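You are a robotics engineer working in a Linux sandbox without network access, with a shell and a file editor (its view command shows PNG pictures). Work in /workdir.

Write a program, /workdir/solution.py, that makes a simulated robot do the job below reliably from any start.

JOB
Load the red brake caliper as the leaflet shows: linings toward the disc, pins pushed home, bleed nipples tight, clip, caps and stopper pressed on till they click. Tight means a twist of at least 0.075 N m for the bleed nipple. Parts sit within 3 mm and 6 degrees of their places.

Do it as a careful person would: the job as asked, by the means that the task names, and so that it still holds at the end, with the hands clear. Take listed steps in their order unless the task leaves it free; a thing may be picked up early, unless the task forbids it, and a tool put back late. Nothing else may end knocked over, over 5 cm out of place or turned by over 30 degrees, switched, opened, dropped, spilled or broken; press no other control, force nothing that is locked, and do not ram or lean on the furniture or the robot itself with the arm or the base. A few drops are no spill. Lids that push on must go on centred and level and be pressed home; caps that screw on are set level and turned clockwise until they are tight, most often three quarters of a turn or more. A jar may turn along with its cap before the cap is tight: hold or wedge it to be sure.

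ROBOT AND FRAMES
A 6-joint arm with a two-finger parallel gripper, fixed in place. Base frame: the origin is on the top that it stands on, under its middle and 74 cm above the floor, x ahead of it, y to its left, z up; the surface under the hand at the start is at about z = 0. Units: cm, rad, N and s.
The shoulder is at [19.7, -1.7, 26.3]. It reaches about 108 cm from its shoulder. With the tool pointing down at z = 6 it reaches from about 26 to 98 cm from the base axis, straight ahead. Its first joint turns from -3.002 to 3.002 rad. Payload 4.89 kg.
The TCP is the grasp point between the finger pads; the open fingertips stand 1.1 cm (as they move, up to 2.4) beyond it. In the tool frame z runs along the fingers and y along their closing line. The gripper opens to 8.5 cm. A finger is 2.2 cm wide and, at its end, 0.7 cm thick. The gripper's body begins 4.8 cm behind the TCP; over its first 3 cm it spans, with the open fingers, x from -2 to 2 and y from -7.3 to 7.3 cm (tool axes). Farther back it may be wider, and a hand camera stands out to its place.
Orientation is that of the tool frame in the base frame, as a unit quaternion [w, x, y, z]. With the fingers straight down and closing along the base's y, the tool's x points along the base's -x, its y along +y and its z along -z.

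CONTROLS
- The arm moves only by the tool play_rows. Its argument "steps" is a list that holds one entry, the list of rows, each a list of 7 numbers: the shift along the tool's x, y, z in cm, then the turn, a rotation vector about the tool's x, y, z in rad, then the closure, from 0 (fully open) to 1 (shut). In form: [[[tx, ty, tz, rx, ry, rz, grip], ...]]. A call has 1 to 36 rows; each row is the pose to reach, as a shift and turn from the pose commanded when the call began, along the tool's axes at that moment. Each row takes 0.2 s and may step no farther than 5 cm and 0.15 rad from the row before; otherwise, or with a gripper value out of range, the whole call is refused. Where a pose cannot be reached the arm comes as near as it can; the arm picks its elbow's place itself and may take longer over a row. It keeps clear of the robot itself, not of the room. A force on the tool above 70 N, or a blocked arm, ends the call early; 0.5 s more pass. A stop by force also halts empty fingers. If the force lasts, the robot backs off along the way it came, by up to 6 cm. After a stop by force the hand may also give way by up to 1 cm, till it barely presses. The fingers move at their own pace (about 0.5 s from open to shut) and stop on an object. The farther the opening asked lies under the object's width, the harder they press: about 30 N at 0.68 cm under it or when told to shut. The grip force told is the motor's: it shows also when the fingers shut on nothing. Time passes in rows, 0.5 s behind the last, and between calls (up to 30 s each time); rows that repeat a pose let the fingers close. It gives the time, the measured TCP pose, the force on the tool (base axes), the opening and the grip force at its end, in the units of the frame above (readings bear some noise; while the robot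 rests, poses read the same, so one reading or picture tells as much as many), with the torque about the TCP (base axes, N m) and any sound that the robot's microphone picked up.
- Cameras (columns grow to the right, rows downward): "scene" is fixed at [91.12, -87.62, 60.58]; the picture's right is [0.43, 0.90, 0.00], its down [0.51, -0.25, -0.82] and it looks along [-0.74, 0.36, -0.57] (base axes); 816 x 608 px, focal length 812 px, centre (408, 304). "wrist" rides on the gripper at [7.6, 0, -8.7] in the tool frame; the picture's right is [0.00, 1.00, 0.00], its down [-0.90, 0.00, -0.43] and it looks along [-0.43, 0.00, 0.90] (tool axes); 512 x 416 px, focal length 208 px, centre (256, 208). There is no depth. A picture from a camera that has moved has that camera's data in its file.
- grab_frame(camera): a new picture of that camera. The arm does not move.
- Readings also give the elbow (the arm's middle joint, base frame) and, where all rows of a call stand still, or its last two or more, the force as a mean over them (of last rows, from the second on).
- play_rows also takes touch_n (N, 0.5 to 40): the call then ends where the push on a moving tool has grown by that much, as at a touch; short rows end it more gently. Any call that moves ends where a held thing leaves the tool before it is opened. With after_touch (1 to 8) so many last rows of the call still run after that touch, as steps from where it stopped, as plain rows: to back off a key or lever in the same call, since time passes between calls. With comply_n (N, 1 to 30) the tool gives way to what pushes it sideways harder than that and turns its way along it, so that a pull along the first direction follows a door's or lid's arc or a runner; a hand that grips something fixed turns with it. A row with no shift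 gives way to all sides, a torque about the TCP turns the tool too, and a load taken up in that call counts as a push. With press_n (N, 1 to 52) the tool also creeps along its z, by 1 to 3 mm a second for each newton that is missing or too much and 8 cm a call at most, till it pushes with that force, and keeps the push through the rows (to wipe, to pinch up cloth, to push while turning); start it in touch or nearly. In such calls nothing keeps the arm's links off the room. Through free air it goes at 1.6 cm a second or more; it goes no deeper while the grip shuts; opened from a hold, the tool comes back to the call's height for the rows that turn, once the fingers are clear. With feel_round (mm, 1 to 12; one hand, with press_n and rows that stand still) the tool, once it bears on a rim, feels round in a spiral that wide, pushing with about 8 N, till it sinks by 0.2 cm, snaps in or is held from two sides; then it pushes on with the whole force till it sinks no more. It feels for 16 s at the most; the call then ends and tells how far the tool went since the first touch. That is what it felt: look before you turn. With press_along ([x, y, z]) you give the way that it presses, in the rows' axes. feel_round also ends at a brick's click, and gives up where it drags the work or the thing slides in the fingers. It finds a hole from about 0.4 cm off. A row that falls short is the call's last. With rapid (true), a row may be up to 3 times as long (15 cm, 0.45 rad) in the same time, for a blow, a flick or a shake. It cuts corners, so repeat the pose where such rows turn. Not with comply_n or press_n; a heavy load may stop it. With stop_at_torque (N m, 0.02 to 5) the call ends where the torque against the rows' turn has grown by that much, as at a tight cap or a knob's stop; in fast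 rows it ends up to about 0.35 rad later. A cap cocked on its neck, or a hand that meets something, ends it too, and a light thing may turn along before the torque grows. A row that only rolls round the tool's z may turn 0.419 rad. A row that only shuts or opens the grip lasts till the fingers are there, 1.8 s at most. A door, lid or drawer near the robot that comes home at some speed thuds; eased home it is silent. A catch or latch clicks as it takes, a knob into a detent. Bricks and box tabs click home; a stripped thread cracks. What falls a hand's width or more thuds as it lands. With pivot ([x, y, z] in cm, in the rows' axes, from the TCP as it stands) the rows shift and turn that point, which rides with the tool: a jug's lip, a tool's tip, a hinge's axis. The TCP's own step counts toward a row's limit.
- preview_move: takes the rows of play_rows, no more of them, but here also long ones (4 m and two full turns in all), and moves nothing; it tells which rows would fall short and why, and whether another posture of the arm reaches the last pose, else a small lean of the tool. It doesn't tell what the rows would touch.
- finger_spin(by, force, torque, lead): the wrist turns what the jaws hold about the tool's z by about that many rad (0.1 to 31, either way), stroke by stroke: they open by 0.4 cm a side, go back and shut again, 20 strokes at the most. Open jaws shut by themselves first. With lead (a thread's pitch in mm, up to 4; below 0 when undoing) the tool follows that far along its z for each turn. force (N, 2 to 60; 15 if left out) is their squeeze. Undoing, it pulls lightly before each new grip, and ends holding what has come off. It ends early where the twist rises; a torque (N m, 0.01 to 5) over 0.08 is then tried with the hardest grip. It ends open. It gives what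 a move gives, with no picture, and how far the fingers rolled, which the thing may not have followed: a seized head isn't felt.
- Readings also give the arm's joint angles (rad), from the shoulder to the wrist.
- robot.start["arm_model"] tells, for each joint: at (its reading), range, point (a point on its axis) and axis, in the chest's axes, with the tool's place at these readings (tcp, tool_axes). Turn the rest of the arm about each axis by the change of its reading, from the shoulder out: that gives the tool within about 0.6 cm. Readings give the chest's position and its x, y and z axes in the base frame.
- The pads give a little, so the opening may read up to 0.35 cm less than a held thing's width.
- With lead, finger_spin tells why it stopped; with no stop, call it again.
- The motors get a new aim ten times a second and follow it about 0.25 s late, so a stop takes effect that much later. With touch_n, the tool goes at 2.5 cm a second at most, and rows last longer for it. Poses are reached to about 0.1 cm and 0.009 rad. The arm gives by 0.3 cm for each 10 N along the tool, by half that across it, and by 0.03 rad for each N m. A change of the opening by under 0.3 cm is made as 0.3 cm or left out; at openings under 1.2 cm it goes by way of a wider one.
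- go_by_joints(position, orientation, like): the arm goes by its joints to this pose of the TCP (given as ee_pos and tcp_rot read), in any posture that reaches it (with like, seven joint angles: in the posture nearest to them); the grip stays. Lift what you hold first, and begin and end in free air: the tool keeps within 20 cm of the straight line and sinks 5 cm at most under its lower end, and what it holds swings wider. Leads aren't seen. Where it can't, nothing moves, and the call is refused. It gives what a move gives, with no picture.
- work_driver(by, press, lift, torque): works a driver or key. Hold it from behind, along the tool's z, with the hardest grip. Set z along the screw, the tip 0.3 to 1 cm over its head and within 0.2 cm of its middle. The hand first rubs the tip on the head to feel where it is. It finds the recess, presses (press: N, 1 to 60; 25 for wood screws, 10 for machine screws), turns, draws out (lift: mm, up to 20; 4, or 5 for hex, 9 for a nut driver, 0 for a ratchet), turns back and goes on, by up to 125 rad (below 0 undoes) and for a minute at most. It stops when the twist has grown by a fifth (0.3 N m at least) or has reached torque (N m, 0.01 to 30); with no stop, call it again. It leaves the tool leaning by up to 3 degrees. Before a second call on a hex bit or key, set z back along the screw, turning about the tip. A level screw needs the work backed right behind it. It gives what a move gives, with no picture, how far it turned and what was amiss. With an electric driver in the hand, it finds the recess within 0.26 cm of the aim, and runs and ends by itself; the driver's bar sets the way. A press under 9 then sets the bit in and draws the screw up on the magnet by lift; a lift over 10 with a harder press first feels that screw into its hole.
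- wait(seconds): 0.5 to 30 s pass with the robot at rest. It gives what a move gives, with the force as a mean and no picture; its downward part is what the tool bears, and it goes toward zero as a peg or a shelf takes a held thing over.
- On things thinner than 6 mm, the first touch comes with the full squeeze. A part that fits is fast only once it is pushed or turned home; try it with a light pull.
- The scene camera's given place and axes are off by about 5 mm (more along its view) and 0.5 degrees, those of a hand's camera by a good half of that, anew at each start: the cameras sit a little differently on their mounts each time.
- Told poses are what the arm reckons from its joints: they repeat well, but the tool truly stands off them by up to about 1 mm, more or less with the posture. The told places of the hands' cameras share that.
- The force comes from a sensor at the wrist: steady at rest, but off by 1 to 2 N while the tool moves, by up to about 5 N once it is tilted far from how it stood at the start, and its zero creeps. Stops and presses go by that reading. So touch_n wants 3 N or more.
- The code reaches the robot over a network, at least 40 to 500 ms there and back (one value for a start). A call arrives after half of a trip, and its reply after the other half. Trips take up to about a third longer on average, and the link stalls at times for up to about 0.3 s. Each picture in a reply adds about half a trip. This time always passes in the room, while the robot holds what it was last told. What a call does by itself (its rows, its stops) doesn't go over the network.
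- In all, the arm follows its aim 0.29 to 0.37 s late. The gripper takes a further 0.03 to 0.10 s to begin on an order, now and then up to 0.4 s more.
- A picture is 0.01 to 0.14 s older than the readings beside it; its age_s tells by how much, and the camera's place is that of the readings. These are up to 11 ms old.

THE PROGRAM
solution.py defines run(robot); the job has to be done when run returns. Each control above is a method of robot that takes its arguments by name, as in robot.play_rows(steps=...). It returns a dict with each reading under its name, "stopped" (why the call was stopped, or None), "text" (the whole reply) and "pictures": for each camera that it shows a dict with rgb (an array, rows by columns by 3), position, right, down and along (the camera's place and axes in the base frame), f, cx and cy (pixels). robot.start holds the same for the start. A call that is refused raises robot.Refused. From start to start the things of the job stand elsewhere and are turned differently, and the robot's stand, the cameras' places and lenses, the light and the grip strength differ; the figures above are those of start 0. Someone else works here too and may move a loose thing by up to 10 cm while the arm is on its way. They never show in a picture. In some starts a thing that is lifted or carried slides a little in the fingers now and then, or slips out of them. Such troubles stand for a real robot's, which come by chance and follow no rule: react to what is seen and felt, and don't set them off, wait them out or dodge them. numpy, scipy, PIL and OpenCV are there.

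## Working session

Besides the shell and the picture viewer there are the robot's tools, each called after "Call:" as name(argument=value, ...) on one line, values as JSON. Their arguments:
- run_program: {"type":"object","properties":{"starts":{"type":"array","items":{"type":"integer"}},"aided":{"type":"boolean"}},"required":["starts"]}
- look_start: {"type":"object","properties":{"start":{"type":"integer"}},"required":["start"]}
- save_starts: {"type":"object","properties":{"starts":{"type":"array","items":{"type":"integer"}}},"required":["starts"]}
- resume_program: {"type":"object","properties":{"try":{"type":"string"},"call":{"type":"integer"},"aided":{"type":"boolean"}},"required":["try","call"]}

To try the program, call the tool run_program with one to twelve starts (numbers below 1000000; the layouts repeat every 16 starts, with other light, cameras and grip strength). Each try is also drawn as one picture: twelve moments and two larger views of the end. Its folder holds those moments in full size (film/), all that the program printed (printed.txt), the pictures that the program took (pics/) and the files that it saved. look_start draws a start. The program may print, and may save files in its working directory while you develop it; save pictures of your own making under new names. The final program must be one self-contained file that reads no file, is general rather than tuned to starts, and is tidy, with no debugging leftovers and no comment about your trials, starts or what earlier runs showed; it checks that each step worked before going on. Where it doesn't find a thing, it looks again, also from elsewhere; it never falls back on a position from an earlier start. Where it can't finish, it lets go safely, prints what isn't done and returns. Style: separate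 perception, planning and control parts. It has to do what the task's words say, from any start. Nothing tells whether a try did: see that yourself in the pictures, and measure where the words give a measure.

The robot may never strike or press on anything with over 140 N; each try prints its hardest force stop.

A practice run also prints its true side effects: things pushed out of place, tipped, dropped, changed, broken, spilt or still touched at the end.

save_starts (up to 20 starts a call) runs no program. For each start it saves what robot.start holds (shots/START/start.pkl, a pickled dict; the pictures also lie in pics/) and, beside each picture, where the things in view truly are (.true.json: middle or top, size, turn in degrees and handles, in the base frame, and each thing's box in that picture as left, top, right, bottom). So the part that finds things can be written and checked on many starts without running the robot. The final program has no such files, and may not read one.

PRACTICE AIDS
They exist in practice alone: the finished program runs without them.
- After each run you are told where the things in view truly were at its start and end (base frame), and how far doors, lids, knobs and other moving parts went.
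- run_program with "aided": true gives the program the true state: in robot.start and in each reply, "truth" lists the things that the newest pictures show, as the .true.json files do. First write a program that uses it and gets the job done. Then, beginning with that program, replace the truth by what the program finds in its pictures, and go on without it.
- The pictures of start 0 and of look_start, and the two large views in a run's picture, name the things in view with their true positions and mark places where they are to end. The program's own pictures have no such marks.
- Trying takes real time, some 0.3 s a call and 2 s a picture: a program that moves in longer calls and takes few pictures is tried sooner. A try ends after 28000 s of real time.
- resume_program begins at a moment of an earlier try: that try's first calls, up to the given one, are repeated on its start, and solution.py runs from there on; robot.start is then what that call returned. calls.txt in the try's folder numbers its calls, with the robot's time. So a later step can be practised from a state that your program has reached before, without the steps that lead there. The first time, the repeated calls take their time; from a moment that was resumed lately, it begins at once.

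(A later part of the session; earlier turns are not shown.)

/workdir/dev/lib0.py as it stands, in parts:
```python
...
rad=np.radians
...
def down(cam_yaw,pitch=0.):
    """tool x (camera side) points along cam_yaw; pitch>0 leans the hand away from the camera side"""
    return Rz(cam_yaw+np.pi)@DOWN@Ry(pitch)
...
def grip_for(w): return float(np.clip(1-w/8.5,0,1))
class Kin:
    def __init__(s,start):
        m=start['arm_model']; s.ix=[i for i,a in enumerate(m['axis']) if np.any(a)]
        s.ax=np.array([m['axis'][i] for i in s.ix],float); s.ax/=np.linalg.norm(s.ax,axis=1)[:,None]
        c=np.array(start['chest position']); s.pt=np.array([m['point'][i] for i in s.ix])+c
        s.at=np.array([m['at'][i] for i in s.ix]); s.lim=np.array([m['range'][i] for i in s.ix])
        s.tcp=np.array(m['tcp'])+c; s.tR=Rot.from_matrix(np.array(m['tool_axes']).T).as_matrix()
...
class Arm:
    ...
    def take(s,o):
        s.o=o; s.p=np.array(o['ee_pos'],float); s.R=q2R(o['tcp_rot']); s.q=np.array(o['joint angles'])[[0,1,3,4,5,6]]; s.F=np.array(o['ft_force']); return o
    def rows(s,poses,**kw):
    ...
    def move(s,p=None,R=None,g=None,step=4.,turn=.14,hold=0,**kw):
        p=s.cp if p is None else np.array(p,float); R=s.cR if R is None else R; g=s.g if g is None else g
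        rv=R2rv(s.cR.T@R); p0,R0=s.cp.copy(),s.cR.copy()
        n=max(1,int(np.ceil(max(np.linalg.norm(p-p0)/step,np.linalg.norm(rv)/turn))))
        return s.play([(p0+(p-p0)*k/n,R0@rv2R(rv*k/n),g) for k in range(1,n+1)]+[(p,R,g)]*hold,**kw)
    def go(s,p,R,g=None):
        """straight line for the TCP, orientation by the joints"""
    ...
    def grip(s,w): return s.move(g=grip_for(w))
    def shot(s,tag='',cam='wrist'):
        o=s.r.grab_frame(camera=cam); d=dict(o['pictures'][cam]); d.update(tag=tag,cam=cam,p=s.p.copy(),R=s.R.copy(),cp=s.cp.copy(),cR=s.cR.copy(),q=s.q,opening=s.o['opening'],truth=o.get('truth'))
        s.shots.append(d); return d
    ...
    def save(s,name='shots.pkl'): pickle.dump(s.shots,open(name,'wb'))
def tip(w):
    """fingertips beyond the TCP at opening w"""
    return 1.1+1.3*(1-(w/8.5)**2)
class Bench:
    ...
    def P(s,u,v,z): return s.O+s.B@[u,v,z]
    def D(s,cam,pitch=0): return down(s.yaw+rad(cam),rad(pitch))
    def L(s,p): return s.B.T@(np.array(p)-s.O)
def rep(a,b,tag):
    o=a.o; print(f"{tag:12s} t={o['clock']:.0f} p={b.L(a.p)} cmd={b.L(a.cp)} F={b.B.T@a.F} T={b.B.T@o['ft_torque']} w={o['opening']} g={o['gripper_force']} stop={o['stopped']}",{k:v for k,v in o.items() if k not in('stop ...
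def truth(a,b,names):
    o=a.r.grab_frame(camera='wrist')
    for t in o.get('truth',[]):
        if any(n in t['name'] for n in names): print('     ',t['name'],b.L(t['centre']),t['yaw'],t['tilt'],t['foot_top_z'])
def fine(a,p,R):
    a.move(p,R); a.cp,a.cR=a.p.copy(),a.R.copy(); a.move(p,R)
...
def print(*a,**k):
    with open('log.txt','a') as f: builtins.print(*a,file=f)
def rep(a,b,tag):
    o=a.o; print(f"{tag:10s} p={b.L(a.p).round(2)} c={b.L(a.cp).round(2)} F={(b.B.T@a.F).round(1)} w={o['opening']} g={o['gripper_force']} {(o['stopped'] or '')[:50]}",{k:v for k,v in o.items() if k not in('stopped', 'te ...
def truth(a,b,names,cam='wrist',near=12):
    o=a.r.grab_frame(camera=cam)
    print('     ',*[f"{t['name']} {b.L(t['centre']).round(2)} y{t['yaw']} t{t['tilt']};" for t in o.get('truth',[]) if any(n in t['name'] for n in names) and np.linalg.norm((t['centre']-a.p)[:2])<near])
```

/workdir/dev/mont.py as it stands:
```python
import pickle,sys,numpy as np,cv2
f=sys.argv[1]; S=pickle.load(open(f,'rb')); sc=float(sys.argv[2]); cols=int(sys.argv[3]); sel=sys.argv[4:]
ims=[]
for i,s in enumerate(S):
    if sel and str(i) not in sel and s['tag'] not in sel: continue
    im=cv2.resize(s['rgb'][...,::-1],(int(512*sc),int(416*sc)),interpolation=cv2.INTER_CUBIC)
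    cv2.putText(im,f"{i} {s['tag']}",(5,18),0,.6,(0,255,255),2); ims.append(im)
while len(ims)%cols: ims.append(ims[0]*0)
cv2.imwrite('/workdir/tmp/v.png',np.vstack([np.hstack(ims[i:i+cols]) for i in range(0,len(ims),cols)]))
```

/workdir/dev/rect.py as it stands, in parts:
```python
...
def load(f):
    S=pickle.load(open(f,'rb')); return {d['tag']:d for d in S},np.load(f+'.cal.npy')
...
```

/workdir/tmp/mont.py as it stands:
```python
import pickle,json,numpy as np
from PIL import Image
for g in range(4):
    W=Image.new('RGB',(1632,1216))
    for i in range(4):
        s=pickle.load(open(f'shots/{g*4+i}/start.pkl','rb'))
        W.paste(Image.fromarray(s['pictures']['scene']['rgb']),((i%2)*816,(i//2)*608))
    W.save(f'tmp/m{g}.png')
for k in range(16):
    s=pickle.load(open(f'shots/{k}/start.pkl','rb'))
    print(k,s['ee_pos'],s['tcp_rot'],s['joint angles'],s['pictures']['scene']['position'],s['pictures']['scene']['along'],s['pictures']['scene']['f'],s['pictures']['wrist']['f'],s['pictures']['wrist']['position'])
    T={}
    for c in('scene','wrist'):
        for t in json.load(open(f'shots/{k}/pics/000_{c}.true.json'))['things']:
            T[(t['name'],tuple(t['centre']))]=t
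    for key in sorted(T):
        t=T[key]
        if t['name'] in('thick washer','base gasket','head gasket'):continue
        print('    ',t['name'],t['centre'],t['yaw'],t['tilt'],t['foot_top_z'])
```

View /workdir/tmp/v.png

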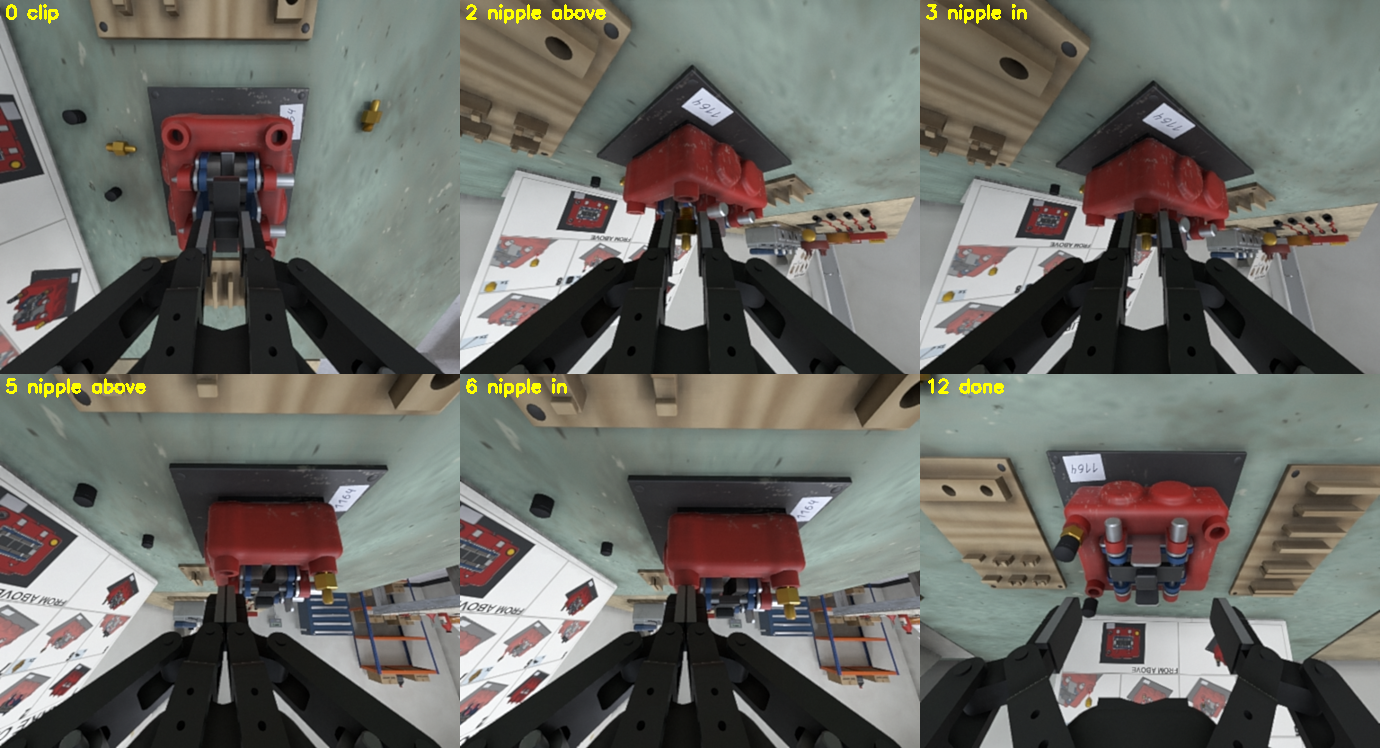

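```bash
cd /workdir
grep -n finger_spin runs/009_start3/calls.txt | head -5
cat > dev/e5.py <<'E'
def run(robot):
    a=Arm(robot); b=Bench([25.8,57.01,0],-np.pi/2); Z=np.array([0,0,1.]); a.g=grip_for(2.3)
    def over(p,R,w,h=15):
        a.move([*a.cp[:2],max(h,a.cp[2])]); a.go([*p[:2],h],R,w if w is None else grip_for(w))
    def txt(): print('   ',[l for l in a.o['text'].split('\n') if not l.startswith(('clock','ee_pos','tcp_rot','joint','elbow','chest','ft_force','opening','gripper'))],a.o['clock'],b.L(a.p))
    for tq in(.1,.1,.15,.25,.4,.8):
        a.take(robot.finger_spin(by=12,force=15,torque=tq,lead=1.)); print(tq); txt(); truth(a,b,['nipple'],near=4)
    a.cp,a.cR=a.p.copy(),a.R.copy(); a.move(a.cp+5*Z)
    R=down(rad(186)); p=np.array([22.0,26.35,2.6]); over(p,R,3); a.move(p,step=2); a.grip(0); rep(a,b,'grip'); over([13,66,0],down(rad(180+180)),None); a.move([13,66,2.62],step=2); a.grip(3); a.move(a.cp+6*Z);  truth(a,b,['stopper'])
    h=rad(180); d=np.array([-1.,0,0]); c=np.array([13,66,.85]); R=down(h,rad(45)); p=np.array([13,66,2.62])-d*1.1
    over(p,R,2.8); a.move(p,step=1,touch_n=5); a.grip(0); rep(a,b,'grip'); a.shot('stop'); a.move(p+3*Z)
    rel=R.T@(c-p); R2=b.D(-90,-45); p2=b.P(-5.5,-3.7,7.2+1.7)-R2@rel
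    over(p2,R2,None,16); fine(a,p2+.6*Z,R2); a.shot('above'); truth(a,b,['stopper'],near=4); rep(a,b,'above')
    a.move(p2-1.1*Z,step=.25,touch_n=4); rep(a,b,'touch'); truth(a,b,['stopper'],near=4)
    a.grip(2.8); a.move(a.cp-3*R2[:,2]); truth(a,b,['stopper'],near=6)
    R=b.D(-90); p=b.P(-5.5,-3.7,9.6+2.4); over(p,R,0); a.move(p); a.move(p-1.5*Z,step=.25,touch_n=4); rep(a,b,'touch')
    for k in range(6): a.move(a.cp-.2*Z); rep(a,b,'press')
    a.move(a.cp+5*Z); truth(a,b,['stopper']); a.grip(8.5)
    a.move([*a.cp[:2],25]); sc=a.shot('s','scene'); cam=sc['position']
    for w,yy,pp in((8.5,-75,-50),(1.5,-75,-50),(1.5,195,0),(1.5,15,0),(4,-75,0)):
        a.go([17,74,38],down(rad(yy),rad(pp)),grip_for(w)); a.move(hold=2); a.shot('grip','scene')
    a.save()
E
cat dev/lib0.py dev/e5.py > solution.py
cat > dev/lay.py <<'E'
import json,numpy as np
for k in range(16):
    T={}
    for c in('scene','wrist'):
        for t in json.load(open(f'/workdir/shots/{k}/pics/000_{c}.true.json'))['things']: T[(t['name'],tuple(t['centre']))]=t
    pins=[t for t in T.values() if t['name']=='pad pin']; y=np.radians(pins[0]['yaw']); B=np.array([[np.cos(y),-np.sin(y)],[np.sin(y),np.cos(y)]]); O=np.mean([t['centre'][:2] for t in pins],0)-B@[16.81,6.4]
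    print(k,O.round(1),pins[0]['yaw'],*['%s(%.1f,%.1f,%.1f y%d t%d)'%(t['name'].split()[1][:4],*(B.T@(t['centre'][:2]-O)),t['centre'][2],(t['yaw']-pins[0]['yaw']+180)%360-180,t['tilt']) for _,t in sorted(T.items()) if t['name'].split()[-1] in('nipple','cap','clip','stopper','leaflet')])
E
python3 dev/lay.py
```

```text
221:221 257.6 s finger_spin
223:223 275.3 s finger_spin
225:225 292.3 s finger_spin
227:227 309.9 s finger_spin
262:262 355.2 s finger_spin
0 [ 29.2 -65.6] 135.0 nipp(30.2,4.1,0.7 y-126 t90) nipp(25.7,-5.0,0.7 y54 t90) leaf(10.4,30.4,13.3 y-2 t0) cap(2.9,14.3,0.8 y154 t0) cap(7.1,-6.6,1.4 y-92 t0) stop(8.0,14.0,0.9 y-175 t90) clip(31.2,-4.5,0.9 y45 t0)
1 [25.8 67. ] -90.0 nipp(27.4,-2.6,0.7 y-57 t90) nipp(11.5,-2.6,0.8 y77 t77) cap(-11.6,-6.4,0.8 y32 t180) cap(30.5,4.5,0.8 y-99 t0) stop(-10.7,-0.8,0.9 y-6 t90) clip(16.4,-12.5,0.9 y-27 t0)
2 [25.8 67. ] -90.0 nipp(24.3,13.3,0.7 y-54 t90) nipp(5.5,14.2,0.7 y-126 t90) cap(24.2,-14.1,0.8 y57 t0) cap(29.5,8.3,0.8 y142 t0) stop(15.6,-8.6,0.9 y155 t90) clip(-3.0,10.9,0.9 y-164 t0)
3 [25.8 57. ] -90.0 nipp(6.5,-14.4,0.7 y89 t90) nipp(3.1,11.5,0.7 y-4 t90) cap(-2.5,13.8,0.8 y-54 t0) cap(6.2,15.5,0.8 y170 t0) stop(30.6,-3.2,0.9 y96 t90) clip(25.0,12.1,1.3 y-134 t8)
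4 [25.8 67. ] -90.0 nipp(17.7,-9.4,0.7 y-171 t90) nipp(25.6,-7.3,0.7 y-1 t90) cap(2.6,-9.5,0.7 y177 t87) cap(31.2,13.7,0.8 y-6 t0) stop(25.6,-4.1,0.8 y6 t90) clip(4.7,15.4,0.9 y-36 t0)
5 [ 29.2 -58.5] 135.0 nipp(3.2,-7.4,1.3 y-110 t90) nipp(-11.5,-7.7,0.7 y164 t90) leaf(-0.5,31.1,13.3 y1 t0) cap(10.5,17.1,0.8 y147 t0) cap(-0.1,12.8,0.8 y-59 t0) stop(23.0,14.0,0.8 y117 t90) clip(3.7,-13.0,0.9 y37 t0)
6 [ 29.2 -58.5] 135.0 nipp(27.3,2.1,0.7 y90 t90) nipp(-12.3,2.0,0.7 y151 t90) cap(29.3,16.1,0.8 y87 t0) cap(2.0,12.3,0.8 y-167 t0) stop(-14.3,-14.7,0.9 y-178 t90) clip(-7.1,12.4,0.9 y-88 t0)
7 [ 29.2 -58.6] 135.0 nipp(31.1,-6.2,0.7 y141 t90) nipp(10.6,-2.0,0.7 y147 t90) leaf(-9.1,30.7,13.3 y-1 t0) cap(7.0,12.4,0.8 y118 t0) cap(-9.4,-18.5,0.8 y-167 t0) stop(2.2,16.1,0.9 y-173 t90) clip(27.7,5.3,0.9 y-132 t0)
8 [25.8 62. ] -90.0 nipp(24.9,-11.7,0.7 y35 t90) nipp(-10.7,6.1,0.7 y-137 t90) leaf(11.6,30.6,13.3 y3 t0) cap(23.6,-1.5,1.6 y-137 t0) cap(13.3,14.4,0.8 y-50 t0) stop(8.8,2.9,1.5 y62 t90) clip(30.4,-1.1,0.9 y-32 t0)
9 [ 29.2 -58.5] 135.0 nipp(9.5,-10.4,0.7 y32 t90) nipp(2.2,-10.9,0.7 y-167 t90) leaf(3.2,28.4,13.3 y0 t0) cap(6.2,15.1,0.8 y137 t0) cap(3.6,11.2,0.8 y-172 t0) stop(-16.8,-10.4,0.9 y164 t90) clip(22.7,-4.4,2.3 y-122 t0)
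10 [25.8 72.1] -90.0 nipp(4.6,-8.7,0.7 y-116 t90) nipp(29.7,8.5,0.7 y165 t90) cap(8.8,-15.5,0.8 y152 t0) cap(32.7,-7.3,0.8 y154 t0) stop(29.1,1.8,0.9 y141 t90) clip(-4.1,9.7,1.2 y109 t6)
11 [25.8 62. ] -90.0 nipp(14.7,-8.6,0.7 y-43 t90) nipp(2.1,6.8,1.3 y75 t90) leaf(-5.2,25.8,13.3 y-8 t0) cap(-0.2,-14.7,0.8 y-114 t0) cap(27.9,-10.9,0.8 y-37 t0) stop(7.8,-7.4,1.5 y146 t90) clip(23.9,12.9,1.0 y129 t7)
12 [ 22.1 -58.5] 135.0 nipp(15.3,16.1,0.7 y37 t90) nipp(29.7,-0.7,0.7 y84 t90) cap(-3.8,17.3,0.8 y14 t0) cap(21.2,-12.5,0.8 y15 t0) stop(-3.8,9.9,0.9 y93 t90) clip(-8.9,6.5,0.9 y-130 t0)
13 [25.8 62. ] -90.0 nipp(2.7,-8.8,0.7 y-67 t90) nipp(-3.6,11.7,0.7 y-32 t90) leaf(-10.0,27.3,13.3 y-6 t0) cap(6.2,7.6,1.4 y76 t0) cap(4.0,11.8,0.8 y-39 t0) stop(30.6,-1.1,0.9 y136 t90) clip(27.9,8.0,0.9 y68 t180)
14 [ 25.7 -55. ] 135.0 nipp(31.3,9.2,0.7 y-90 t90) nipp(9.0,1.0,1.3 y38 t90) leaf(-8.6,25.9,13.3 y6 t0) cap(15.5,14.0,0.8 y80 t0) cap(22.5,-10.0,0.8 y-10 t0) stop(-2.1,-12.9,0.9 y147 t90) clip(13.5,-10.9,0.9 y138 t0)
15 [25.8 67. ] -90.0 nipp(4.6,12.5,0.7 y113 t90) nipp(13.5,15.0,0.7 y28 t90) leaf(0.4,29.2,13.3 y-3 t0) cap(26.9,0.6,0.8 y158 t0) cap(-6.6,12.6,0.8 y34 t0) stop(5.0,-10.1,0.9 y86 t90) clip(29.1,6.5,0.9 y154 t0)
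```

```bash
cd /workdir && ls && ls dev runs && cat dev/lib0.py && cat dev/e5.py
```

```text
dev
pics
runs
shots
solution.py
start0
tmp
dev:
ba.py
e1.py
e2.py
e3.py
e4.py
e5.py
lay.py
lib0.py
meas.py
mont.py
rect.py

runs:
002_start1
003_start2
004_start2
005_start2
006_start18
006_start2
006_start3
006_start5
006_start6
006_start7
007_start3
008_start2
009_start3
import numpy as np, pickle, time
from scipy.spatial.transform import Rotation as Rot
np.set_printoptions(precision=3,suppress=True,linewidth=170)
def q2R(q): return Rot.from_quat([q[1],q[2],q[3],q[0]]).as_matrix()
def R2q(R):
    x,y,z,w=Rot.from_matrix(R).as_quat(); return [float(w),float(x),float(y),float(z)]
def rv2R(v): return Rot.from_rotvec(v).as_matrix()
def R2rv(R): return Rot.from_matrix(R).as_rotvec()
def Rz(a): return rv2R([0,0,a])
def Ry(a): return rv2R([0,a,0])
def Rx(a): return rv2R([a,0,0])
rad=np.radians
DOWN=np.diag([-1.,1,-1])
def down(cam_yaw,pitch=0.):
    """tool x (camera side) points along cam_yaw; pitch>0 leans the hand away from the camera side"""
    return Rz(cam_yaw+np.pi)@DOWN@Ry(pitch)
CAM=np.array([7.64,0,-8.76]); CAM_ALONG=np.array([-.43,0,.903]); CAM_ALONG/=np.linalg.norm(CAM_ALONG)
def grip_for(w): return float(np.clip(1-w/8.5,0,1))
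class Kin:
    def __init__(s,start):
        m=start['arm_model']; s.ix=[i for i,a in enumerate(m['axis']) if np.any(a)]
        s.ax=np.array([m['axis'][i] for i in s.ix],float); s.ax/=np.linalg.norm(s.ax,axis=1)[:,None]
        c=np.array(start['chest position']); s.pt=np.array([m['point'][i] for i in s.ix])+c
        s.at=np.array([m['at'][i] for i in s.ix]); s.lim=np.array([m['range'][i] for i in s.ix])
        s.tcp=np.array(m['tcp'])+c; s.tR=Rot.from_matrix(np.array(m['tool_axes']).T).as_matrix()
    def fk(s,q,full=False):
        R=np.eye(3);t=np.zeros(3);A=[];P=[]; Rs=Rot.from_rotvec(s.ax*(q-s.at)[:,None]).as_matrix()
        for Ri,a,p in zip(Rs,s.ax,s.pt):
            A.append(R@a);P.append(R@p+t); t=t+R@(p-Ri@p); R=R@Ri
        return (R@s.tcp+t,R@s.tR,np.array(A),np.array(P)) if full else (R@s.tcp+t,R@s.tR)
    def ik(s,p,R,q):
        q=np.array(q,float)
        for it in range(60):
            pp,RR,A,P=s.fk(q,True); e=np.r_[(p-pp)/30,R2rv(R@RR.T)]
            if np.abs(e).max()<1e-5: break
            J=np.vstack([np.cross(A,pp-P).T/30,A.T]); d=np.linalg.solve(J.T@J+1e-4*np.eye(6),J.T@e); q+=d*min(1,.4/np.abs(d).max())
        else: return None
        q[5]=(q[5]+np.pi)%(2*np.pi)-np.pi
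        return q
    def solve(s,p,R):
        base=np.arctan2(p[1],p[0]-6)-.1; R0=down(base+np.pi)
        q=s.ik(p,R0,[base,.4,1.6,2.,1.57,0])
        if q is None: q=np.array([base,.4,1.6,2.,1.57,0])
        z=R[:,2]; ax=np.cross([0,0,-1],z); an=np.arctan2(np.linalg.norm(ax),-z[2]); ax=ax/max(np.linalg.norm(ax),1e-9)
        for f in(.5,1):
            q2=s.ik(p,rv2R(ax*an*f)@R0,q)
            if q2 is not None:q=q2
        RR=s.fk(q)[1]; q[5]+=np.arctan2((RR.T@R)[1,0],(RR.T@R)[0,0])
        q=s.ik(p,R,q)
        return q if q is not None and np.all(q>s.lim[:,0]+.02) and np.all(q<s.lim[:,1]-.02) else None
class Arm:
    def __init__(s,robot):
        s.r=robot; s.take(robot.start); s.cp=s.p.copy(); s.cR=s.R.copy(); s.g=0. if robot.start['opening']>8.4 else 1.; s.shots=[]
        s.k=Kin(robot.start if 'arm_model' in robot.start else pickle.load(open('/workdir/shots/2/start.pkl','rb')))
    def take(s,o):
        s.o=o; s.p=np.array(o['ee_pos'],float); s.R=q2R(o['tcp_rot']); s.q=np.array(o['joint angles'])[[0,1,3,4,5,6]]; s.F=np.array(o['ft_force']); return o
    def rows(s,poses,**kw):
        rows=[]
        for p,R,g in poses:
            rows.append([float(x) for x in (*(s.cR.T@(p-s.cp)),*R2rv(s.cR.T@R),g)])
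        o=s.take(s.r.play_rows(steps=[rows],**kw))
        s.g=poses[-1][2]
        if o['stopped'] or 'press_n' in kw or 'comply_n' in kw: s.cp,s.cR=s.p.copy(),s.R.copy()
        else: s.cp,s.cR=poses[-1][0].copy(),poses[-1][1].copy()
        return o
    def play(s,P,**kw):
        for i in range(0,len(P),36):
            o=s.rows(P[i:i+36],**kw)
            if o['stopped']: break
        return o
    def move(s,p=None,R=None,g=None,step=4.,turn=.14,hold=0,**kw):
        p=s.cp if p is None else np.array(p,float); R=s.cR if R is None else R; g=s.g if g is None else g
        rv=R2rv(s.cR.T@R); p0,R0=s.cp.copy(),s.cR.copy()
        n=max(1,int(np.ceil(max(np.linalg.norm(p-p0)/step,np.linalg.norm(rv)/turn))))
        return s.play([(p0+(p-p0)*k/n,R0@rv2R(rv*k/n),g) for k in range(1,n+1)]+[(p,R,g)]*hold,**kw)
    def go(s,p,R,g=None):
        """straight line for the TCP, orientation by the joints"""
        p=np.array(p,float); g=s.g if g is None else g; q1=s.k.solve(p,R)
        if q1 is None: print('UNREACHABLE',p,R[:,0],R[:,2]); return None
        q0=s.k.ik(s.cp,s.cR,s.q); n=max(1,int(np.ceil(np.linalg.norm(p-s.cp)/4)))
        while True:
            P=[(s.cp+(p-s.cp)*k/n,s.k.fk(q0+(q1-q0)*k/n)[1],g) for k in range(1,n)]+[(p,R,g)]
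            RR=[s.cR]+[x[1] for x in P]
            if max(np.linalg.norm(R2rv(a.T@b)) for a,b in zip(RR,RR[1:]))<.145: break
            n+=1
        return s.play(P)
    def grip(s,w): return s.move(g=grip_for(w))
    def shot(s,tag='',cam='wrist'):
        o=s.r.grab_frame(camera=cam); d=dict(o['pictures'][cam]); d.update(tag=tag,cam=cam,p=s.p.copy(),R=s.R.copy(),cp=s.cp.copy(),cR=s.cR.copy(),q=s.q,opening=s.o['opening'],truth=o.get('truth'))
        s.shots.append(d); return d
    def view(s,target,dist,cam_yaw,pitch,tag='',via=None):
        R=down(cam_yaw,pitch); p=np.array(target)-R@(CAM+CAM_ALONG*dist)
        if s.k.solve(p,R) is None: print('skip',tag); return
        if via:
            s.move([*s.cp[:2],max(via,s.cp[2])]); s.go([*p[:2],max(via,p[2])],R)
        s.go(p,R); print(tag,'err',np.round(s.p-p,3),np.round(R2rv(s.R@R.T),4),s.q,p); return s.shot(tag)
    def save(s,name='shots.pkl'): pickle.dump(s.shots,open(name,'wb'))
def tip(w):
    """fingertips beyond the TCP at opening w"""
    return 1.1+1.3*(1-(w/8.5)**2)
class Bench:
    def __init__(s,O,yaw): s.O=np.array(O,float); s.yaw=yaw; s.B=Rz(yaw)
    def P(s,u,v,z): return s.O+s.B@[u,v,z]
    def D(s,cam,pitch=0): return down(s.yaw+rad(cam),rad(pitch))
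    def L(s,p): return s.B.T@(np.array(p)-s.O)
def rep(a,b,tag):
    o=a.o; print(f"{tag:12s} t={o['clock']:.0f} p={b.L(a.p)} cmd={b.L(a.cp)} F={b.B.T@a.F} T={b.B.T@o['ft_torque']} w={o['opening']} g={o['gripper_force']} stop={o['stopped']}",{k:v for k,v in o.items() if k not in('stopped', 'text', 'clock', 'ee_pos', 'tcp_rot', 'ft_force', 'ft_torque', 'opening', 'gripper_force', 'joint angles', 'elbow', "joints allow a turn about the tool's z of", 'chest position', 'chest axes', 'truth', 'pictures')})
def truth(a,b,names):
    o=a.r.grab_frame(camera='wrist')
    for t in o.get('truth',[]):
        if any(n in t['name'] for n in names): print('     ',t['name'],b.L(t['centre']),t['yaw'],t['tilt'],t['foot_top_z'])
def fine(a,p,R):
    a.move(p,R); a.cp,a.cR=a.p.copy(),a.R.copy(); a.move(p,R)
def bench_from_truth(T):
    pins=[t for t in T if t['name']=='pad pin']; yaw=rad(pins[0]['yaw']); B=Rz(yaw)
    c=np.mean([t['centre'] for t in pins],0); O=c-B@[16.81,6.4,0]; O[2]=0; return Bench(O,yaw)
import builtins
def print(*a,**k):
    with open('log.txt','a') as f: builtins.print(*a,file=f)
def rep(a,b,tag):
    o=a.o; print(f"{tag:10s} p={b.L(a.p).round(2)} c={b.L(a.cp).round(2)} F={(b.B.T@a.F).round(1)} w={o['opening']} g={o['gripper_force']} {(o['stopped'] or '')[:50]}",{k:v for k,v in o.items() if k not in('stopped', 'text', 'clock', 'ee_pos', 'tcp_rot', 'ft_force', 'ft_torque', 'opening', 'gripper_force', 'joint angles', 'elbow', "joints allow a turn about the tool's z of", 'chest position', 'chest axes', 'truth', 'pictures','mean force') and not k.startswith('stopped')} or '')
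def truth(a,b,names,cam='wrist',near=12):
    o=a.r.grab_frame(camera=cam)
    print('     ',*[f"{t['name']} {b.L(t['centre']).round(2)} y{t['yaw']} t{t['tilt']};" for t in o.get('truth',[]) if any(n in t['name'] for n in names) and np.linalg.norm((t['centre']-a.p)[:2])<near])
def run(robot):
    a=Arm(robot); b=Bench([25.8,57.01,0],-np.pi/2); Z=np.array([0,0,1.]); a.g=grip_for(2.3)
    def over(p,R,w,h=15):
        a.move([*a.cp[:2],max(h,a.cp[2])]); a.go([*p[:2],h],R,w if w is None else grip_for(w))
    def txt(): print('   ',[l for l in a.o['text'].split('\n') if not l.startswith(('clock','ee_pos','tcp_rot','joint','elbow','chest','ft_force','opening','gripper'))],a.o['clock'],b.L(a.p))
    for tq in(.1,.1,.15,.25,.4,.8):
        a.take(robot.finger_spin(by=12,force=15,torque=tq,lead=1.)); print(tq); txt(); truth(a,b,['nipple'],near=4)
    a.cp,a.cR=a.p.copy(),a.R.copy(); a.move(a.cp+5*Z)
    R=down(rad(186)); p=np.array([22.0,26.35,2.6]); over(p,R,3); a.move(p,step=2); a.grip(0); rep(a,b,'grip'); over([13,66,0],down(rad(180+180)),None); a.move([13,66,2.62],step=2); a.grip(3); a.move(a.cp+6*Z);  truth(a,b,['stopper'])
    h=rad(180); d=np.array([-1.,0,0]); c=np.array([13,66,.85]); R=down(h,rad(45)); p=np.array([13,66,2.62])-d*1.1
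    over(p,R,2.8); a.move(p,step=1,touch_n=5); a.grip(0); rep(a,b,'grip'); a.shot('stop'); a.move(p+3*Z)
    rel=R.T@(c-p); R2=b.D(-90,-45); p2=b.P(-5.5,-3.7,7.2+1.7)-R2@rel
    over(p2,R2,None,16); fine(a,p2+.6*Z,R2); a.shot('above'); truth(a,b,['stopper'],near=4); rep(a,b,'above')
    a.move(p2-1.1*Z,step=.25,touch_n=4); rep(a,b,'touch'); truth(a,b,['stopper'],near=4)
    a.grip(2.8); a.move(a.cp-3*R2[:,2]); truth(a,b,['stopper'],near=6)
    R=b.D(-90); p=b.P(-5.5,-3.7,9.6+2.4); over(p,R,0); a.move(p); a.move(p-1.5*Z,step=.25,touch_n=4); rep(a,b,'touch')
    for k in range(6): a.move(a.cp-.2*Z); rep(a,b,'press')
    a.move(a.cp+5*Z); truth(a,b,['stopper']); a.grip(8.5)
    a.move([*a.cp[:2],25]); sc=a.shot('s','scene'); cam=sc['position']
    for w,yy,pp in((8.5,-75,-50),(1.5,-75,-50),(1.5,195,0),(1.5,15,0),(4,-75,0)):
        a.go([17,74,38],down(rad(yy),rad(pp)),grip_for(w)); a.move(hold=2); a.shot('grip','scene')
    a.save()
```

Call:
resume_program(try="runs/009_start3", call=227, aided=true)

```text
start 3: the program ran to its end; ended at 535 s after 70 calls; force stops 0; side effects: none; picture: runs/010_start3/film.png
truly, at the start (base frame, cm): caliper pad middle [21.7, 75.5, 4.0], turned -90.0 degrees; pad shim middle [31.5, 75.5, 4.6], turned -90.0 degrees; pad pin middle [32.2, 38.4, 2.3], turned -90.0 degrees; caliper pad middle [26.5, 75.5, 4.0], turned -90.0 degrees; pad shim middle [35.7, 75.5, 4.6], turned -90.0 degrees; pad pin middle [32.2, 42.0, 2.3], turned -90.0 degrees; spring clip middle [37.9, 32.0, 1.3], turned 136.0 degrees; bleed nipple middle [37.3, 53.9, 0.7], turned -94.0 degrees; bleed nipple middle [11.4, 50.5, 0.7], turned -1.0 degrees; dust cap middle [39.6, 59.5, 0.8], turned -144.0 degrees; dust cap middle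 [41.3, 50.8, 0.8], turned 80.0 degrees; port stopper middle [22.6, 26.4, 0.9], turned 6.0 degrees; thick washer middle [27.6, 16.9, 2.0], turned -90.0 degrees
truly, at the end (base frame, cm): caliper pad middle [27.1, 57.0, 5.3], turned -90.0 degrees; pad shim middle [28.2, 57.0, 5.8], turned -90.0 degrees; pad pin middle [25.4, 54.6, 7.6], turned -90.0 degrees; caliper pad middle [24.5, 57.1, 5.3], turned 90.0 degrees; pad shim middle [23.4, 57.0, 5.8], turned -90.0 degrees; pad pin middle [25.3, 59.4, 7.6], turned -90.0 degrees; spring clip middle [25.8, 57.0, 8.3], turned -90.0 degrees; bleed nipple middle [37.3, 53.9, 0.7], turned -94.0 degrees; dust cap middle [39.6, 59.5, 0.8], turned -144.0 degrees; dust cap middle [41.3, 50.8, 0.8], turned 80.0 degrees; port stopper middle [22.1, 62.5, 7.5], turned 164.0 degrees
```

```bash
cd /workdir && cat runs/010_start3/log.txt; python3 dev/mont.py runs/010_start3/shots.pkl 0.7 3 grip
```

```text
0.1
    ['mean force: [0.0, -0.49, 0.11]', 'ft_torque: [0.1, 0.0, -0.01]', 'fingers rolled: 6.126', 'strokes: 5', 'stopped: the twist at the wrist rose to the torque asked for'] 343.0 [ 5.54 -3.67  9.65]
      bleed nipple [ 5.51 -3.7   7.8 ] y142.0 t0;
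0.1
    ['mean force: [0.18, -0.55, -0.05]', 'ft_torque: [0.09, -0.03, 0.0]', 'fingers rolled: 0.017', 'strokes: 2', 'stopped: the twist at the wrist rose to the torque asked for'] 354.0 [ 5.53 -3.68  9.65]
      bleed nipple [ 5.51 -3.7   7.8 ] y140.0 t0;
0.15
    ['mean force: [-0.18, -0.43, 0.19]', 'ft_torque: [0.05, -0.01, 0.0]', 'fingers rolled: 0.017', 'strokes: 2', 'stopped: the twist at the wrist rose to the torque asked for'] 365.4 [ 5.51 -3.68  9.65]
      bleed nipple [ 5.51 -3.7   7.8 ] y135.0 t0;
0.25
    ['mean force: [-0.01, -0.31, -0.26]', 'ft_torque: [0.02, -0.01, 0.0]', 'fingers rolled: 0.0', 'strokes: 2', 'stopped: the twist at the wrist rose to the torque asked for'] 376.8 [ 5.5  -3.68  9.65]
      bleed nipple [ 5.51 -3.7   7.8 ] y135.0 t0;
0.4
    ['mean force: [-0.12, 0.13, 0.46]', 'ft_torque: [-0.03, -0.02, 0.01]', 'fingers rolled: 11.502', 'strokes: 6', 'stopped: the twist at the wrist rose to the torque asked for'] 428.1 [ 5.55 -3.68  9.61]
      bleed nipple [ 5.51 -3.7   7.8 ] y135.0 t0;
0.8
    ['mean force: [0.19, -0.16, 0.38]', 'ft_torque: [0.03, 0.03, 0.01]', 'fingers rolled: 3.142', 'strokes: 3', 'stopped: it turns too hard, or the strokes slip, at about 0.48 N m'] 453.1 [ 5.5  -3.71  9.62]
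      bleed nipple [ 5.51 -3.7   7.8 ] y135.0 t0;
grip       p=[30.63 -3.82  2.57] c=[30.66 -3.8   2.6 ] F=[0.6 0.2 0.7] w=1.68 g=29.2  
      port stopper [ -9.29 -13.5    0.9 ] y90.0 t90;
grip       p=[ -8.96 -11.72   2.67] c=[ -8.99 -11.7    2.62] F=[ 0.7  2.3 -0.1] w=1.68 g=29.2  
      port stopper [-5.49 -3.8   8.8 ] y165.0 t1;
above      p=[-5.51 -5.46 10.59] c=[-5.5  -5.47 10.6 ] F=[ 0.5 -3.   0.9] w=1.68 g=28.7  
touch      p=[-5.49 -5.42  9.41] c=[-5.49 -5.42  9.41] F=[ 0.3 -2.6  1.7] w=1.68 g=28.3 stopped in row 7: the force on the tool changed by 
      port stopper [-5.49 -3.7   7.6 ] y165.0 t1;
      port stopper [-5.49 -3.7   7.6 ] y165.0 t0;
touch      p=[-5.49 -3.79 11.2 ] c=[-5.49 -3.79 11.2 ] F=[ 0.2 -0.   1.9] w=0.0 g=19.2 stopped in row 5: the force on the tool changed by 
press      p=[-5.51 -3.78 11.19] c=[-5.49 -3.79 11.  ] F=[ 0.5 -0.6  5.4] w=0.0 g=18.8  
press      p=[-5.54 -3.77 11.18] c=[-5.49 -3.79 10.8 ] F=[ 2.  -0.6  9.8] w=0.0 g=18.3  
press      p=[-5.52 -3.77 11.17] c=[-5.49 -3.79 10.6 ] F=[ 0.7 -0.7 13.4] w=0.0 g=18.4  
press      p=[-5.57 -3.75 11.14] c=[-5.49 -3.79 10.4 ] F=[ 2.9 -1.  18.4] w=0.0 g=18.9  
press      p=[-5.53 -3.75 11.06] c=[-5.49 -3.79 10.2 ] F=[ 4.  -1.5 20.9] w=0.0 g=19.1  {'heard': 'snap'}
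press      p=[-5.55 -3.76 11.06] c=[-5.49 -3.79 10.  ] F=[ 6.8 -1.5 25.1] w=0.0 g=19.1  
      port stopper [-5.49 -3.7   7.5 ] y164.0 t0;
```

View /workdir/tmp/v.png

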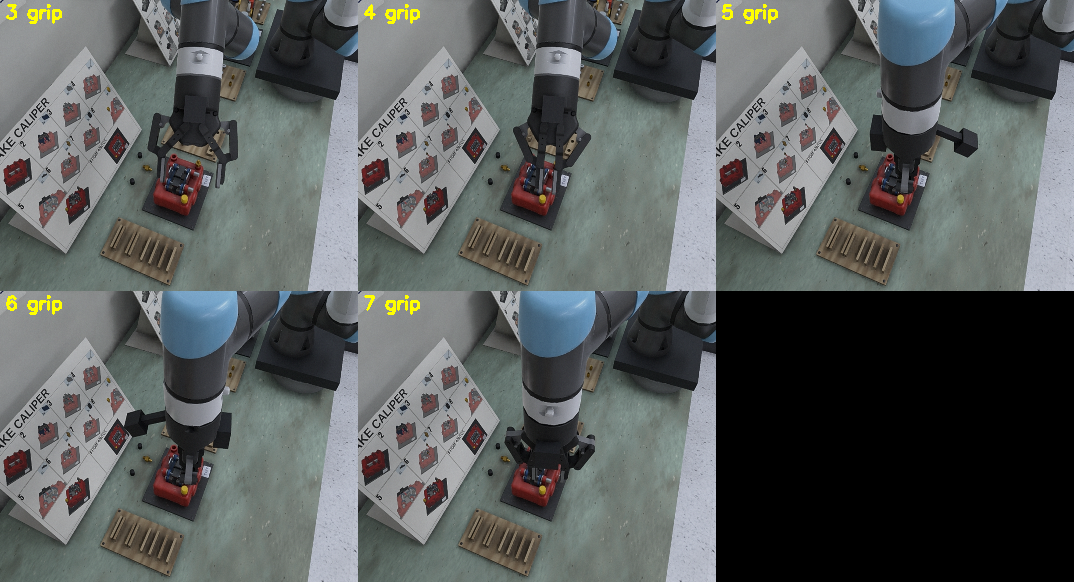

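```bash
cd /workdir && cat > tmp/g.py <<'E'
import pickle,numpy as np,cv2
S=[s for s in pickle.load(open('runs/010_start3/shots.pkl','rb')) if s['tag']=='grip']
out=[]
for s in S[:5]:
    im=cv2.cvtColor(s['rgb'],cv2.COLOR_RGB2BGR)
    im=(255*(im/255.)**.6).astype(np.uint8)
    def pr(P):
        d=P-np.array(s['position']); z=d@np.array(s['along']); return np.array([d@np.array(s['right'])/z*s['f']+s['cx'],d@np.array(s['down'])/z*s['f']+s['cy']])
    c=pr(s['p']+s['R']@[0,0,-7]); k=2
    x0,y0=int(c[0]-170),max(0,int(c[1]-160))
    cr=cv2.resize(im[y0:y0+320,x0:x0+340],None,fx=k,fy=k,interpolation=cv2.INTER_CUBIC)
    def pt(t): return tuple(np.round((pr(s['p']+s['R']@np.array(t,float))-[x0,y0])*k).astype(int))
    for x in range(-8,13,2):
        for z in range(-16,3,2):
            cv2.circle(cr,pt([x,0,z]),1 if x and z else 3,(0,255,255),-1)
    for y in range(-8,9,2):
        for z in range(-16,3,2):
            cv2.circle(cr,pt([0,y,z]),1,(0,0,255),-1)
    cv2.circle(cr,pt([7.64,0,-8.76]),4,(0,255,0),1)
    out.append(cr)
cv2.imwrite('tmp/v.png',np.vstack([np.hstack([out[2],out[3]]),np.hstack([out[0],out[1]])]))
E
python3 tmp/g.py
```

```text
(no output)
```

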